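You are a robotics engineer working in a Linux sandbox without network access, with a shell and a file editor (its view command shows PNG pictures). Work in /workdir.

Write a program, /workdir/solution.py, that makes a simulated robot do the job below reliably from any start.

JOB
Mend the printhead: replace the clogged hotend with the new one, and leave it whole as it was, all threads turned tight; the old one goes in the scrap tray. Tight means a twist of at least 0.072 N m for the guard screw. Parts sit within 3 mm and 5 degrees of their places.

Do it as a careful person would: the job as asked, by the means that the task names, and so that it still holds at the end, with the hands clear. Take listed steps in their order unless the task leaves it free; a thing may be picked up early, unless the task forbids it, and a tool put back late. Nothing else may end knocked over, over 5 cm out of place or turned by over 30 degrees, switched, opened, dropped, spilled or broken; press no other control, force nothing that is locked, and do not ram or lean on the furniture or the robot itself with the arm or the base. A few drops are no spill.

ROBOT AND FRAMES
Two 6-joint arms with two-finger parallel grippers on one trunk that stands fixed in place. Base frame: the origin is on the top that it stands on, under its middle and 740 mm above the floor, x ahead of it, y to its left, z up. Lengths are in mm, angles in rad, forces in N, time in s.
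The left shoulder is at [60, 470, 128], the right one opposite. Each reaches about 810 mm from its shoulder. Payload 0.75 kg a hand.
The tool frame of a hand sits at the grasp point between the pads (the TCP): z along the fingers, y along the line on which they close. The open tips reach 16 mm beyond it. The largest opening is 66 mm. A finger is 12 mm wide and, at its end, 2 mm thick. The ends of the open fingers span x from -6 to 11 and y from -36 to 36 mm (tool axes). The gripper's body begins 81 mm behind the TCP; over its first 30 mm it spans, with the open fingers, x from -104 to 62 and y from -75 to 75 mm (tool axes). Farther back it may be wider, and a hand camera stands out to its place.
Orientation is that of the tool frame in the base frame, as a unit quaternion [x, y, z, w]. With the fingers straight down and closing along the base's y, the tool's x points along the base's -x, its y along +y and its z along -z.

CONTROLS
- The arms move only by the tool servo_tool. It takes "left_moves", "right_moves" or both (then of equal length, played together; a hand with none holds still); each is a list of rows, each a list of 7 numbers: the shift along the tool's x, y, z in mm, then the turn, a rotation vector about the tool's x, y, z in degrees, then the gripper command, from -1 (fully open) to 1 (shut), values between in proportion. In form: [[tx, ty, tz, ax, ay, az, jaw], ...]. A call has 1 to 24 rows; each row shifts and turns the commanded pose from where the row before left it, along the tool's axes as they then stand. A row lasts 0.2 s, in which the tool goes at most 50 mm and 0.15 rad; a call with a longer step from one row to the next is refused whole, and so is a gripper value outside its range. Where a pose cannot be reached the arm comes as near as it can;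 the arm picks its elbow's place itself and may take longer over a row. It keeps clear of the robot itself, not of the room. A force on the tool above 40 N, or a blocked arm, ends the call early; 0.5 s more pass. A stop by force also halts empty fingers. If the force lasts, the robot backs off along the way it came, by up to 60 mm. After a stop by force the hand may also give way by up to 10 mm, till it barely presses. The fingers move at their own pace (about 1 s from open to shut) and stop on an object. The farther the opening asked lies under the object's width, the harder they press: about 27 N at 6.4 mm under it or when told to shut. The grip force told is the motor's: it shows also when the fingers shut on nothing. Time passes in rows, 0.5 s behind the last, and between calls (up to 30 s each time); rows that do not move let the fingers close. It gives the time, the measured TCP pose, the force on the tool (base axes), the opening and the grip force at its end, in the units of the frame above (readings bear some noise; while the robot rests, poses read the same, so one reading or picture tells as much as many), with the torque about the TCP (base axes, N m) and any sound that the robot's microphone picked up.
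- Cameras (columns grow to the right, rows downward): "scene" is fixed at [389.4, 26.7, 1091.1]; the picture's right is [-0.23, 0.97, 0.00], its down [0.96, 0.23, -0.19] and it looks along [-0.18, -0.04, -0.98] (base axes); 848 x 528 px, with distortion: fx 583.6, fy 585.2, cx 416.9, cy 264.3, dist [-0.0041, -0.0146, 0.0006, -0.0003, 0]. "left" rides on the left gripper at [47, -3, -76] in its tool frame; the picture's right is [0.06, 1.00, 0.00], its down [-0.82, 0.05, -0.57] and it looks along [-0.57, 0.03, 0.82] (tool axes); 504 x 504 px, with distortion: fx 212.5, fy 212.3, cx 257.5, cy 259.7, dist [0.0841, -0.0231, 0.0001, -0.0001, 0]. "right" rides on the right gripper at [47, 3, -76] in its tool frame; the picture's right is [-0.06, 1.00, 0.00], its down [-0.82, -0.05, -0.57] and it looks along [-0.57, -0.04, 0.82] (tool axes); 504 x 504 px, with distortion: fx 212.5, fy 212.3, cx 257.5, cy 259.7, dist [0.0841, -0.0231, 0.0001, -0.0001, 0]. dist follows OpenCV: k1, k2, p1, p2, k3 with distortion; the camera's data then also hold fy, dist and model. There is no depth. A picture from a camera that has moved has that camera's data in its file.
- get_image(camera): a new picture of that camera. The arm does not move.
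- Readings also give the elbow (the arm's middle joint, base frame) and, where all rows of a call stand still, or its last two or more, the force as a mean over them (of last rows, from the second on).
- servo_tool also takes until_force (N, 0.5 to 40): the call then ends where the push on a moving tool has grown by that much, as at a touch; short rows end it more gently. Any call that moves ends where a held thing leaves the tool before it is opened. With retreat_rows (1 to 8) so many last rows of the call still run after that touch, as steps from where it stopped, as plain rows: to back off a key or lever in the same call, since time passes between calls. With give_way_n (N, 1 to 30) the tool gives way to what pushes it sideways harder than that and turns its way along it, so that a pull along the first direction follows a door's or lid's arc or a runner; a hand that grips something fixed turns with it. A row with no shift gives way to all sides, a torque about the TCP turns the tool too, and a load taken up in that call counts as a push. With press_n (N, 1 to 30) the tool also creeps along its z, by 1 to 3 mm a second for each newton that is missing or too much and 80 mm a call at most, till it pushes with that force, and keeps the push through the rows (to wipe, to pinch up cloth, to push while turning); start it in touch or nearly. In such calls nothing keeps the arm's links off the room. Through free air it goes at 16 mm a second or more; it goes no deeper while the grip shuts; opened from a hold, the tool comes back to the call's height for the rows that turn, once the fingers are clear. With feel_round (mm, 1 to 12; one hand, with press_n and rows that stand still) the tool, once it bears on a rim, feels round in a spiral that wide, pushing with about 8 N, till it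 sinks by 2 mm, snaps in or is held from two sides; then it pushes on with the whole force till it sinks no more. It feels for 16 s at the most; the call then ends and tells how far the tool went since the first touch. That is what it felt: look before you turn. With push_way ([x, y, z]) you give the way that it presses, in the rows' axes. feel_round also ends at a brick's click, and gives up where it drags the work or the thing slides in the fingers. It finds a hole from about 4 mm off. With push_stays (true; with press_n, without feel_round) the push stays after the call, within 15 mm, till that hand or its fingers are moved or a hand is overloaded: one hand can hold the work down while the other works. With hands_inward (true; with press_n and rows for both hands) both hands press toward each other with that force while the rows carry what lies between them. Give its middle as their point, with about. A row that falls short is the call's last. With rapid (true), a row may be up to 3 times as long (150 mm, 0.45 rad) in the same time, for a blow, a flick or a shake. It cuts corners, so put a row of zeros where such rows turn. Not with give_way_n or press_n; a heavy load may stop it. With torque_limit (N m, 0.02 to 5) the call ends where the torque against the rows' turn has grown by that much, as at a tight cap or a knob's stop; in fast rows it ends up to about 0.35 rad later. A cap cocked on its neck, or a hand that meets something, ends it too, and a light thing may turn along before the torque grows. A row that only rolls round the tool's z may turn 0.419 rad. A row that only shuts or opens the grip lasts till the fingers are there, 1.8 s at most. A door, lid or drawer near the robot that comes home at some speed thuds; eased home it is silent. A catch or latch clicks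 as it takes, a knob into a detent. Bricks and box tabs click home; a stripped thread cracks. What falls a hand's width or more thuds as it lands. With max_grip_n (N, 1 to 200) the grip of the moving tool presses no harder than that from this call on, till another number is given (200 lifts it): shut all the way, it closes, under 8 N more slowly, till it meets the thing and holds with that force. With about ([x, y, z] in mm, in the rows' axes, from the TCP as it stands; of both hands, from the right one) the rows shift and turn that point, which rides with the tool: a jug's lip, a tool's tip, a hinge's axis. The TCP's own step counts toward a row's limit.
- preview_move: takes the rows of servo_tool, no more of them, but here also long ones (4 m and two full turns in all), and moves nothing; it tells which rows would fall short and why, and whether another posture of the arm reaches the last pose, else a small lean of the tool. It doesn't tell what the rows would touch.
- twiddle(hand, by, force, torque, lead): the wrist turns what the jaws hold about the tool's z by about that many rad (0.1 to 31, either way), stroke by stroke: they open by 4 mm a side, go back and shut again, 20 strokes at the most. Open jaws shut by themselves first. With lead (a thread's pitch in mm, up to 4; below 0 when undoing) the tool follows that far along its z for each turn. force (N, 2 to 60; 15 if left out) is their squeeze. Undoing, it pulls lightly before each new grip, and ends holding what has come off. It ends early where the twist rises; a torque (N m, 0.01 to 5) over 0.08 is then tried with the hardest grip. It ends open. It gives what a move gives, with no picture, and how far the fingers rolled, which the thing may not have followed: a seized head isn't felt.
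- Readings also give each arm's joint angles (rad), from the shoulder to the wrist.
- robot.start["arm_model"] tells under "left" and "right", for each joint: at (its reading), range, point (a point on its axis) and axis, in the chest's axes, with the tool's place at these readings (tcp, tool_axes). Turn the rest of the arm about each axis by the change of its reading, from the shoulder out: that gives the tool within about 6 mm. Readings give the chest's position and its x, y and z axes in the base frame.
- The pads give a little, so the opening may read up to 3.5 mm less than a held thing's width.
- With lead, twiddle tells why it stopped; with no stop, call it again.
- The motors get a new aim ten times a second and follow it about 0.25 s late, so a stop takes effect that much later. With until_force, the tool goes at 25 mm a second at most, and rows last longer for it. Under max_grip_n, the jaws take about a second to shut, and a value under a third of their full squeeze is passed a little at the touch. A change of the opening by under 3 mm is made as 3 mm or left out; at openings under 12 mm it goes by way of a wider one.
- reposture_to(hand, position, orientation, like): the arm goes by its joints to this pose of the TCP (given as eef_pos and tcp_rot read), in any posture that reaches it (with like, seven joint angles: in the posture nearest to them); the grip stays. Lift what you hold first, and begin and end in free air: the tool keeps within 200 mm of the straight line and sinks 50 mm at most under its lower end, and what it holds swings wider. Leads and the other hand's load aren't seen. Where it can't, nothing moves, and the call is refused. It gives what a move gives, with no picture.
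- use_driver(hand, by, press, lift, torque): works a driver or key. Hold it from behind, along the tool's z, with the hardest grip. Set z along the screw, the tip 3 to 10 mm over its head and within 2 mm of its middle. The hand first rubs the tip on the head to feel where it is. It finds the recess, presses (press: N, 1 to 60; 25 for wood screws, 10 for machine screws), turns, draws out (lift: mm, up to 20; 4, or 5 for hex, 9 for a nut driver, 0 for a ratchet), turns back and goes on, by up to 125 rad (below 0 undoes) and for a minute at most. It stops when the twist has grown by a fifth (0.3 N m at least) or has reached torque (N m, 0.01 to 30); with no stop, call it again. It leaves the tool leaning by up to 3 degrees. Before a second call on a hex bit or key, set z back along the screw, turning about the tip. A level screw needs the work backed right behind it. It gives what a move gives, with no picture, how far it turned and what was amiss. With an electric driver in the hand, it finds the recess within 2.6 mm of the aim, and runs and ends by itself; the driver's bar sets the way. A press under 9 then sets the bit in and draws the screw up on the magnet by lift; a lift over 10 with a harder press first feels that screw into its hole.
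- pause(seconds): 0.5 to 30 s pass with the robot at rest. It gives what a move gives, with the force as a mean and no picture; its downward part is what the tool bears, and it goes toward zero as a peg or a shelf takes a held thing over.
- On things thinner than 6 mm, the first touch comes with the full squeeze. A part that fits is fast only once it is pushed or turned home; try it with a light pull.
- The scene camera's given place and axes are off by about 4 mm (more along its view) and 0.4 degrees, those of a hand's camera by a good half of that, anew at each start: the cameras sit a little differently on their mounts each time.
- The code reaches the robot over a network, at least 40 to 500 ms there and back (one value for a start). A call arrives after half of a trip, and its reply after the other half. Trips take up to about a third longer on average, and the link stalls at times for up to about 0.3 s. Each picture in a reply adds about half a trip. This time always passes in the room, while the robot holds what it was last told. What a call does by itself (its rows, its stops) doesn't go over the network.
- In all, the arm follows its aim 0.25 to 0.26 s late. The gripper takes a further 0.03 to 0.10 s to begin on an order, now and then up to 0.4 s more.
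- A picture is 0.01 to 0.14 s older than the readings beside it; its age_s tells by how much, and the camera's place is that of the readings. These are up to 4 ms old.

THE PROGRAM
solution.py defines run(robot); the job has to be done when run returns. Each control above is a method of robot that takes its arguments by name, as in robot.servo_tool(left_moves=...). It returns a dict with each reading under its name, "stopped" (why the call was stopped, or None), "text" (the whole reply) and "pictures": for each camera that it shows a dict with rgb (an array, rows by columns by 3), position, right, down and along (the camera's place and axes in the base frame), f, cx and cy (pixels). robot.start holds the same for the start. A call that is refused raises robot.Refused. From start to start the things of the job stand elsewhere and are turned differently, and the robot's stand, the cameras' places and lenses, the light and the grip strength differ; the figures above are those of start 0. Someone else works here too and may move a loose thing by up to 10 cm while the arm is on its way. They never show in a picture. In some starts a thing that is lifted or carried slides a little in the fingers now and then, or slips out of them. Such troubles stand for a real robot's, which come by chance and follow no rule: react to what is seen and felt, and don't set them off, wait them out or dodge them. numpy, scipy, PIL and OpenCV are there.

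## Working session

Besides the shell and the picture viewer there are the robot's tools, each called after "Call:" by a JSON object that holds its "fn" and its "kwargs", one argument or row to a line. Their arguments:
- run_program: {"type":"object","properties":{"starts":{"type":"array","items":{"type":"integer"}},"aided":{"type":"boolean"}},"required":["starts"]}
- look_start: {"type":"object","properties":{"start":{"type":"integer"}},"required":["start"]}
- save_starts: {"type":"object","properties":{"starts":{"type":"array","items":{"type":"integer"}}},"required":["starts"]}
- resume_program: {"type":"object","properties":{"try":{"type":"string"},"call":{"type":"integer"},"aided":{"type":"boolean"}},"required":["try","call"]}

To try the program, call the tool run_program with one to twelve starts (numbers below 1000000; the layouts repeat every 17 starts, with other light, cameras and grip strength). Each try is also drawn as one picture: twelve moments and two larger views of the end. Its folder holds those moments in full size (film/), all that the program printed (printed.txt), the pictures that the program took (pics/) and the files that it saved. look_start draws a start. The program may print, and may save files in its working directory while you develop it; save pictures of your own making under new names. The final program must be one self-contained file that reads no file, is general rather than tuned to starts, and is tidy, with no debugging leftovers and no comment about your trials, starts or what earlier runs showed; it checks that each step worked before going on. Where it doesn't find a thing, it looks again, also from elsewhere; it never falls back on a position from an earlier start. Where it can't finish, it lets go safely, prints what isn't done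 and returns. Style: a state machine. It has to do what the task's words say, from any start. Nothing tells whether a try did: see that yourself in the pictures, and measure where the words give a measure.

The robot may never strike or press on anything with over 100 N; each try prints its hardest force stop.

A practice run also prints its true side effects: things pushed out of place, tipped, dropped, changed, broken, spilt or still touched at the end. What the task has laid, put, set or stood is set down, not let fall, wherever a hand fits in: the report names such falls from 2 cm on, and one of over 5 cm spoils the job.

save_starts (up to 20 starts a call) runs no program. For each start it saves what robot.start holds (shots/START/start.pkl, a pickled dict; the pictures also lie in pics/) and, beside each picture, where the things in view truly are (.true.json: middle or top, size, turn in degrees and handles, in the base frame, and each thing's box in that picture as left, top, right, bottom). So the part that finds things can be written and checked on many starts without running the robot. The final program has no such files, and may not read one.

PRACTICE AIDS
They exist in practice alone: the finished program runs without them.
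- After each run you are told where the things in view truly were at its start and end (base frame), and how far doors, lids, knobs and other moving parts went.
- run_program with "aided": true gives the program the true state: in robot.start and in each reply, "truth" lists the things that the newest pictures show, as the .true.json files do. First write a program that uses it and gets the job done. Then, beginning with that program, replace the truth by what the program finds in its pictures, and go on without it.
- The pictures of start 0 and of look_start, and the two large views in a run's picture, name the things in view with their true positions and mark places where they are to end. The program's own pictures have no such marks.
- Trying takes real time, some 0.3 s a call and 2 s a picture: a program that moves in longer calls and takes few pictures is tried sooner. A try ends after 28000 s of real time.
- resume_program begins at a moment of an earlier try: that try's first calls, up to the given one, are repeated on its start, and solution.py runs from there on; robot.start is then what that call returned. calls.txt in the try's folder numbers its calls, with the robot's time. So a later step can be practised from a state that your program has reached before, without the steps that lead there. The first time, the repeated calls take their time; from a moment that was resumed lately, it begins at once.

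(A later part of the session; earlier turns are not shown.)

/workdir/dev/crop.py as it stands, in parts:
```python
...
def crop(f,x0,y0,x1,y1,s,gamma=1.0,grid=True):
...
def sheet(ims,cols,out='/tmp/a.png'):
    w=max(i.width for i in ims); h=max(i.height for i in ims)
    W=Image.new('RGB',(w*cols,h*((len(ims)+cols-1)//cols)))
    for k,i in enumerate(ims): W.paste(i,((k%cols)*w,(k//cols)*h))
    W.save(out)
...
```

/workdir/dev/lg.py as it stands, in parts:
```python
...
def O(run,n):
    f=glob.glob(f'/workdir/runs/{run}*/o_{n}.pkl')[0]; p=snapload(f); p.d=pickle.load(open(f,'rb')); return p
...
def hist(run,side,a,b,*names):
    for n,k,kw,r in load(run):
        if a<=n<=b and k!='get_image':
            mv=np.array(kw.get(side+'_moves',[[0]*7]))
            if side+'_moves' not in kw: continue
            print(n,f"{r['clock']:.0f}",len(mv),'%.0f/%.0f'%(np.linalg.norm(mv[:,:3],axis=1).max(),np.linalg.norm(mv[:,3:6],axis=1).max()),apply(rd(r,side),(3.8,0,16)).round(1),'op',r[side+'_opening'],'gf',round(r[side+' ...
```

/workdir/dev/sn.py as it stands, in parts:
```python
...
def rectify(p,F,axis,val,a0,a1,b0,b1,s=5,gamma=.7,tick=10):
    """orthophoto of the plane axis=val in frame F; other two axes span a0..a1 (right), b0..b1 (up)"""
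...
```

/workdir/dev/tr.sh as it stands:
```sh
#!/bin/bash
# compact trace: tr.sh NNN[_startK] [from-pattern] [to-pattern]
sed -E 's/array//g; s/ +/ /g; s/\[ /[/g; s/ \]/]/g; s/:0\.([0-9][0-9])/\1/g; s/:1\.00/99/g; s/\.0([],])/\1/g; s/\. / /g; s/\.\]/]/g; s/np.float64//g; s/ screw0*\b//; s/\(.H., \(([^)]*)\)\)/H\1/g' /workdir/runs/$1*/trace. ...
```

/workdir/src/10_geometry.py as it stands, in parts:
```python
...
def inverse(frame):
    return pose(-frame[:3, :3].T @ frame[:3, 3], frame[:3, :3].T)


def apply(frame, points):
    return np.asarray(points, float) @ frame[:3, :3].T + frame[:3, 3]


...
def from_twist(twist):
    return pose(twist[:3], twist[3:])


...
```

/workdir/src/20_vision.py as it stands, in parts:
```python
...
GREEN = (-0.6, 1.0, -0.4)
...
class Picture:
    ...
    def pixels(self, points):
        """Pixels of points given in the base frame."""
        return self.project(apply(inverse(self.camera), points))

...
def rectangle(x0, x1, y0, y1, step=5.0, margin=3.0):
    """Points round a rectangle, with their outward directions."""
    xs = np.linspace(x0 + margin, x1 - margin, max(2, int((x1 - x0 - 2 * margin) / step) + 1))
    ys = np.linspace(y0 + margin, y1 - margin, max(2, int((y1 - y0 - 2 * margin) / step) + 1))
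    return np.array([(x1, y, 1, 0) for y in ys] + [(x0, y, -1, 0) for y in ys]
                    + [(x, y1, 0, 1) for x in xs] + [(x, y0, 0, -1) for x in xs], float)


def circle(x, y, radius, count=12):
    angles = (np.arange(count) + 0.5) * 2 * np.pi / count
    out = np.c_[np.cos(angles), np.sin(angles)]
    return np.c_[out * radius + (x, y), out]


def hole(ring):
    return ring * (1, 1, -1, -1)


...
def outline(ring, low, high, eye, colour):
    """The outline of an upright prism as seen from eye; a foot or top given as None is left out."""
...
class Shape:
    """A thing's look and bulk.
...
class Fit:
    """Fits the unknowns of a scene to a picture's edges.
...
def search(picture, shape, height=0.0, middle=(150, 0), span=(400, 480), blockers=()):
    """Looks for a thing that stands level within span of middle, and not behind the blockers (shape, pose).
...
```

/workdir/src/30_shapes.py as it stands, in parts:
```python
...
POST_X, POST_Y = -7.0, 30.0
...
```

```bash
cd /workdir && dev/tr.sh 063_start2 '=== duct_on' | grep obs | cut -c1-150 | head -14; python3 - <<'E'
import sys; sys.path.insert(0,'dev')
from lg import *
ims=[]
for run,n in (('063_start2',393),('063_start2',399),('063_start2',415),('063_start2',421),('063_start2',457),('063_start1',190)):
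    fs=[int(f.split('_')[-1][:-4]) for f in glob.glob(f'runs/{run}/o_*.pkl')]; n=min(fs,key=lambda k:abs(k-n))
    p=O(run,n); t=[t for t in p.truth if t['name']=='fan duct']; c=p.pixels(np.array([t[0]['centre']]))[0].astype(int) if t else (250,250)
    print(run,n,t and (t[0]['centre'],t[0]['size'],t[0]['tilt']))
    ims.append(crop(p.rgb.astype('uint8'),c[0]-110,c[1]-100,c[0]+110,c[1]+100,2.4,.6,False))
sheet(ims,3)
E
```

```text
[390] obs l [0 0.4 0.3 0 0.1 0.1] print91 carri84 hoten61 clamp81 duct93 fan99 est[211.4 192.3 20.1] true[214 190 19] y-89.0/-90.0 t0.4/0 H[25.5, 119.
[392] obs l [0 -0.1 -0.3 0 0 0] print91 carri84 hoten52 clamp65 duct98 fan99 est[211.6 192.5 19.5] true[214 190 19] y-89.2/-90.0 t0.5/0 H[25.8, 119.2,
[397] obs l [0 0.3 0.1 -0 0.1 -0.1] print88 carri78 hoten00 clamp69 duct85 fan99 est[212.9 192.3 54.6] true[215 190 54] y-88.2/-89.0 t0.2/0 H[27 , 119
[399] obs l [0.4 -0.3 -0.1 0.1 -0.1 0] print85 carri99 hoten00 clamp25 duct92 fan99 est[160.7 73.8 89.9] true[162 72 89] y-88.8/-89.0 t0.5/1 H[-25.9, 
[401] obs l [0.2 -0.2 0.1 -0.1 -0.2 0] print90 carri94 hoten00 clamp50 duct96 fan99 est[162.7 70.2 59] true[164 68 59] y-89.9/-90.0 t0.8/1 H[-24 , -2.
[415] obs l [0.3 0.2 0.2 -0.1 -0.1 0] print90 carri50 hoten00 clamp82 duct75 fan12
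[417] obs l [0.9 -0.7 -0.4 0.2 0.1 0] print91 carri88 hoten00 clamp94 duct00 fan06
[419] obs l [0.3 -0.3 -0.1 0.1 -0.1 0.1] print92 carri63 hoten00 clamp77 duct60 fan12
[421] obs l [-0.2 0 0.3 -0.1 0 -0] print92 carri41 hoten00 clamp68 duct57 fan00 est[148 81.5 22.7] true[130 327 19] y-90.1/82.0 t1.6/180 H[-40.2, 8.5,
[457] obs l [1 0.1 0.2 0.1 0.1 0.1] print72 carri76 hoten57 clamp58 duct22 fan06 est[123.7 289.4 19] true[130 327 19] y-96.7/82.0 t0.0/180 H[-61.4, 21
[457] obs l [0.2 0 -0 0 -0 0] print74 carri76 hoten60 clamp63 duct55 fan00 est[130.5 335.5 20.1] true[130 327 19] y82.6/82.0 t0.1/180
[460] obs l - duct44 fan06 est[130.5 335.5 20.1] true[130 327 19] y82.6/82.0 t0.1/180
[471] obs l [0.1 0.3 0.2 0.1 -0.2 -0] print77 carri60 hoten77 clamp65 duct09 fan00 est[123.6 291.5 19] true[130 327 19] y-97.6/82.0 t0.0/180 H[-60.9, 
[471] obs l [0.1 0.1 0.2 0 -0.1 0] print77 carri60 hoten79 clamp67 duct55 fan06 est[131 335.7 19.4] true[130 327 19] y82.6/82.0 t0.1/180
063_start2 392 ([214.0, 190.0, 19.0], [76.0, 52.0, 38.0], 0)
063_start2 399 ([162.0, 72.0, 89.0], [76.0, 52.0, 38.0], 1)
063_start2 415 ([130.0, 327.0, 19.0], [76.0, 52.0, 38.0], 180)
063_start2 421 ([130.0, 327.0, 19.0], [76.0, 52.0, 38.0], 180)
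063_start2 457 ([130.0, 327.0, 19.0], [76.0, 52.0, 38.0], 180)
063_start1 190 ([146.0, 249.0, 19.0], [76.0, 52.0, 38.0], 0)
```

View /tmp/a.png

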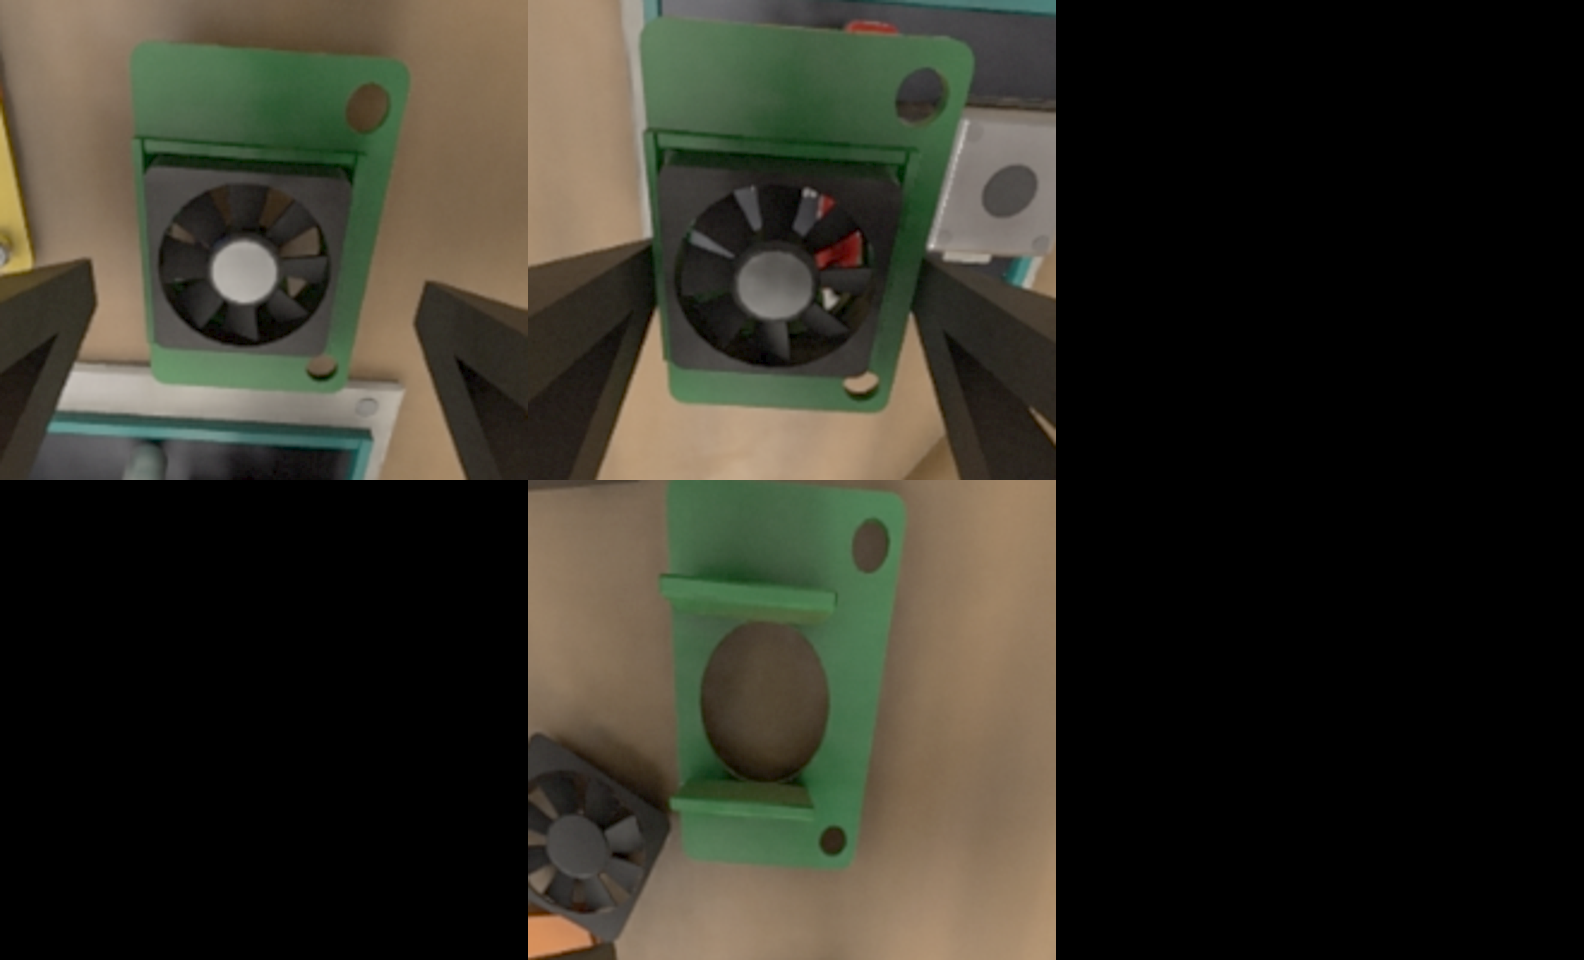

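```bash
cd /workdir && python3 - <<'E'
import sys; sys.path.insert(0,'dev')
from lg import *
p=O('063_start2',457)
# upside down duct: frame F with duct coordinates
def und(eye): return [outline(rectangle(-52.1,0.1,-38.1,38.1,3.5,6.5),4.5,8.6,eye,GREEN)]+[outline(hole(circle(POST_X,s*POST_Y,4.25)),None,8.6,eye,GREEN) for s in (1,-1)]
S=Shape(und,[(-52,0,-38,38,4,8)],(-26,0,8),GREEN)
sure,F=search(p,S,0,(130,327),(60,60))[0]
f=Fit(p,lambda x:[(S,inverse(p.camera)@F@from_twist(x))],[2,2,4,.03,.03,.03]); F=F@from_twist(f.x); print(sure,f.share,f.x)
a=rectify(p,F,2,38,-60,5,-40,40,7); b=rectify(p,F,2,8.6,-60,5,-40,40,7)
q=O('063_start2',392); D=q.d['placed']['fan duct']
c=rectify(q,D,2,48,-60,5,-40,40,7); d=rectify(q,D,2,53.5,-60,5,-40,40,7)
print(apply(inverse(F),p.camera[:3,3]),apply(inverse(D),q.camera[:3,3]))
sheet([a,b,c,d],4)
E
```

```text
0.40891613125176607 [0.47] [ 0.01 -0.03  0.04  0.   -0.   -0.  ]
[-22.89 -17.52 174.48] [-29.1   44.43 155.58]
```

View /tmp/a.png

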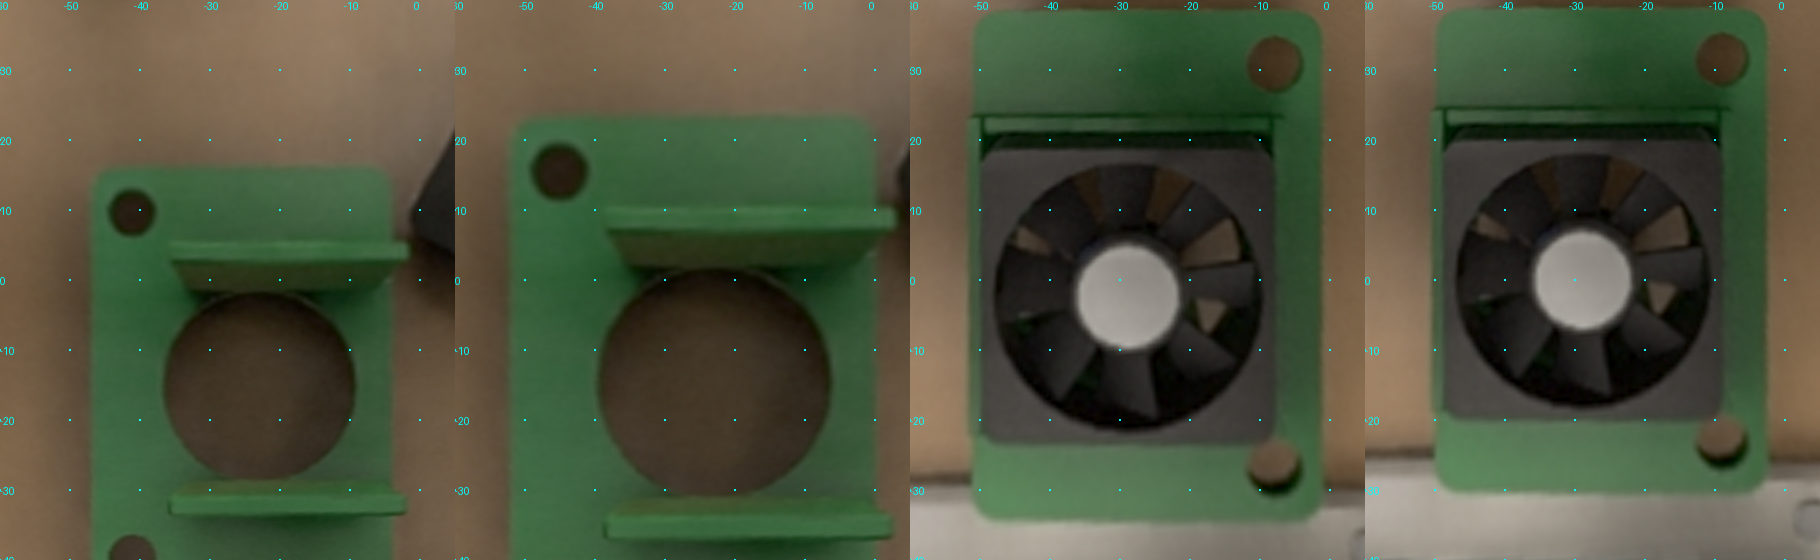

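```bash
cd /workdir && dev/tr.sh 063_start7 '=== new_in call 366' 'call 436' | grep -E 'obs|lower [0-9]' | cut -c1-150 | sed 's/print.. //' | head -34;  python3 - <<'E'
import sys; sys.path.insert(0,'dev')
from lg import *
hist('063_start7','left',376,398,'new hotend','carriage')
E
```

```text
[368] obs l [0.4 -1 0.2 0.1 0.1 -0.1] carri25 hoten80 est[193.3 -47.9 11.4] true[184 -52 11] y67.3/66.0 t0.5/3 H[14 , -130 , 16.4]
[370] obs l - hoten66 est[193 -47.8 11.4] true[184 -52 11] y66.5/66.0 t0.6/3 H[13.7, -130.2, 16.5]
[376] obs l - hoten78 est[192.6 -42.8 35.5] true[183 -48 35] y65.8/66.0 t3.9/1 H[12.9, -125.7, 41.1]
[379] obs l [-0.1 -0.5 0.4 0 0 0.1] carri43 hoten69 est[164.4 72.1 84] true[158 69 85] y-87.6/-89.0 t1.6/7 H[-50.6, -2.5, 89.3]
[379] obs l [-0 -0.1 0 -0 0 0] carri40 hoten55 est[164.8 72.9 84] true[158 69 85] y-84.2/-89.0 t2.9/7 H[-50.3, -2.7, 88.8]
[381] obs l [-0.3 0.2 -0.2 0 -0.1 -0.2] carri99 hoten89 est[164.3 72.8 42.3] true[158 69 41] y-89.5/-91.0 t4.9/7 H[-51.2, -1.3, 45.7]
[387] obs l [0.2 0.1 0.4 0.1 -0.1 0] carri87 hoten89 est[163 73.7 28.9] true[156 70 29] y-89.5/-91.0 t0.8/3 H[-52.2, -0.3, 33.9]
 -> lower 6.146281330619814
[389] obs l [-0.2 0.1 0.1 -0 -0 0] carri99 hoten89 est[162.6 73.5 36.9] true[156 70 37] y-89.3/-91.0 t0.2/3 H[-52.4, -0.5, 42.1]
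[394] obs l [0.2 0 -0.1 -0 0.1 0] carri87 hoten82 est[163 73.4 29.8] true[156 70 29] y-89.4/-91.0 t0.5/3 H[-52 , -0.7, 35]
 -> lower 6.86852391833385
[396] obs l [-0.1 0.1 0.2 0 -0.1 0] carri95 hoten89 est[163.9 73.4 36] true[157 70 36] y-89.2/-91.0 t0.7/3 H[-51.1, -0.7, 41.1]
[401] obs l [0.1 -0.2 0.1 -0 0 0] carri95 hoten87 est[163.9 73.1 31.1] true[157 69 31] y-89.4/-91.0 t0.2/3 H[-51 , -0.9, 36.4]
 -> lower 8.243921296062638
[403] obs l [-0.2 -0.1 -0.2 -0 -0 0] carri99 hoten87 est[163.6 73.8 36.6] true[157 70 36] y-89.4/-91.0 t0.5/3 H[-51.2, -0.2, 41.8]
[409] obs l [0.3 0.2 -0.1 0.1 -0 0] carri88 hoten89 est[162.8 74 28.7] true[156 70 29] y-89.5/-91.0 t0.6/4 H[-52.1, 0.1, 33.9]
 -> lower 6.094780514055174
[411] obs l [-0 -0.1 0.2 -0 0 0] carri99 hoten95 est[162.6 74.7 34.7] true[156 71 35] y-89.4/-91.0 t0.3/4 H[-52.1, 0.8, 40.2]
[416] obs l [-0.3 0.1 -0.3 -0.1 0 -0.1] carri88 hoten85 est[163.2 74.6 28.7] true[156 71 28] y-89.4/-91.0 t0.8/4 H[-51.6, 0.8, 33.9]
 -> lower 5.909660554875998
[418] obs l [0.3 0.2 0.9 -0 -0 0] carri95 hoten91 est[163.2 74.9 34.9] true[157 71 35] y-89.3/-91.0 t0.6/4 H[-51.4, 1 , 40.2]
[422] obs l [-0.2 -0.2 -0.9 0.1 0 -0] carri91 hoten93 est[162.9 72.3 30.5] true[156 69 30] y-89.3/-91.0 t0.4/4 H[-51.8, -1.5, 35.9]
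 -> lower 7.821970144257477
[424] obs l [0.4 -0.5 -0.1 0 -0.1 0] carri99 hoten91 est[164.3 73.5 36.5] true[158 70 36] y-89.3/-91.0 t0.6/3 H[-50.3, -0.3, 41.8]
[428] obs l [-0.5 0.6 -0.1 -0 -0 -0] carri95 hoten95 est[164.9 73.8 30.9] true[158 70 31] y-89.3/-91.0 t0.4/4 H[-49.8, 0 , 36.2]
 -> lower 8.170532497346422
[430] obs l [-0.1 -0.1 0.5 -0.1 0 -0] carri99 hoten91 est[164.3 74.5 35.1] true[157 71 35] y-89.1/-91.0 t0.5/4 H[-50.3, 0.7, 40.4]
[435] obs l [0.3 -0.1 -0.4 0.1 -0 0] carri85 hoten93 est[161.8 73.8 28.8] true[155 70 29] y-89.6/-91.0 t1.0/4 H[-52.9, 0.2, 34]
 -> lower 6.340640077275516
377 548 24 24/7 [165.6  42.   85.1] op 20.9 gf 31 [  2 -12  -1]   (165, 40, 89, -143, 4) (188, 70, 30, -90, 0)
378 551 8 5/7 [160.4  74.3  81.6] op 20.9 gf 32 [  2 -11  -1]   (158, 69, 85, -89, 7) (188, 70, 30, -90, 0)
380 553 5 16/2 [160.2  74.8  37.7] op 20.9 gf 30 [ 1 -1  3]   (158, 69, 41, -91, 7) (188, 70, 30, -90, 0)
382 554 4 9/5 [158.9  74.6  30.1] op 20.9 gf 31 [-1  0  3]   (157, 70, 33, -91, 3) (188, 70, 30, -90, 0)
383 556 4 21/2 [158.3  75.   28. ] op 20.9 gf 31 [ 0 -1  2]   (156, 70, 31, -90, 3) (188, 70, 30, -90, 0)
384 557 4 22/2 [159.1  74.3  27.7] op 20.9 gf 31 [0 0 3]   (157, 70, 31, -90, 3) (188, 70, 30, -90, 0)
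385 559 4 23/2 [158.4  75.4  27.8] op 20.9 gf 31 [-1  2  2]   (156, 71, 31, -91, 3) (188, 70, 30, -90, 0)
386 560 2 3/0 [158.4  74.8  25.1] op 20.9 gf 31 [-2  2  7]   (156, 70, 29, -91, 3) (188, 70, 30, -90, 0)
388 561 2 21/2 [157.9  74.4  33.3] op 20.9 gf 31 [ 0 -1 -5]   (156, 70, 36, -91, 3) (188, 70, 30, -90, 0)
390 563 4 18/2 [158.   74.6  29.1] op 20.9 gf 31 [-1  1  1]   (156, 70, 33, -91, 3) (188, 70, 30, -90, 0)
391 564 4 22/2 [159.2  74.   29.9] op 20.9 gf 31 [-1 -1  3]   (157, 69, 33, -91, 3) (188, 70, 30, -90, 0)
392 565 4 22/2 [159.   74.4  28.5] op 20.9 gf 31 [ 0 -1  3]   (157, 70, 32, -91, 3) (188, 70, 30, -90, 0)
393 566 2 3/0 [158.5  74.4  26.1] op 20.9 gf 31 [-2  3  8]   (156, 70, 29, -91, 3) (188, 70, 30, -90, 0)
395 568 2 20/2 [159.2  74.5  32.4] op 20.9 gf 31 [ 1  0 -6]   (157, 70, 36, -91, 3) (188, 70, 30, -90, 0)
397 569 4 18/2 [159.5  73.7  29.9] op 20.9 gf 31 [-1 -1  2]   (157, 69, 33, -90, 4) (188, 70, 30, -90, 0)
398 571 4 21/2 [158.8  74.8  29.5] op 20.9 gf 31 [0 1 3]   (157, 70, 33, -91, 4) (188, 70, 30, -90, 0)
```

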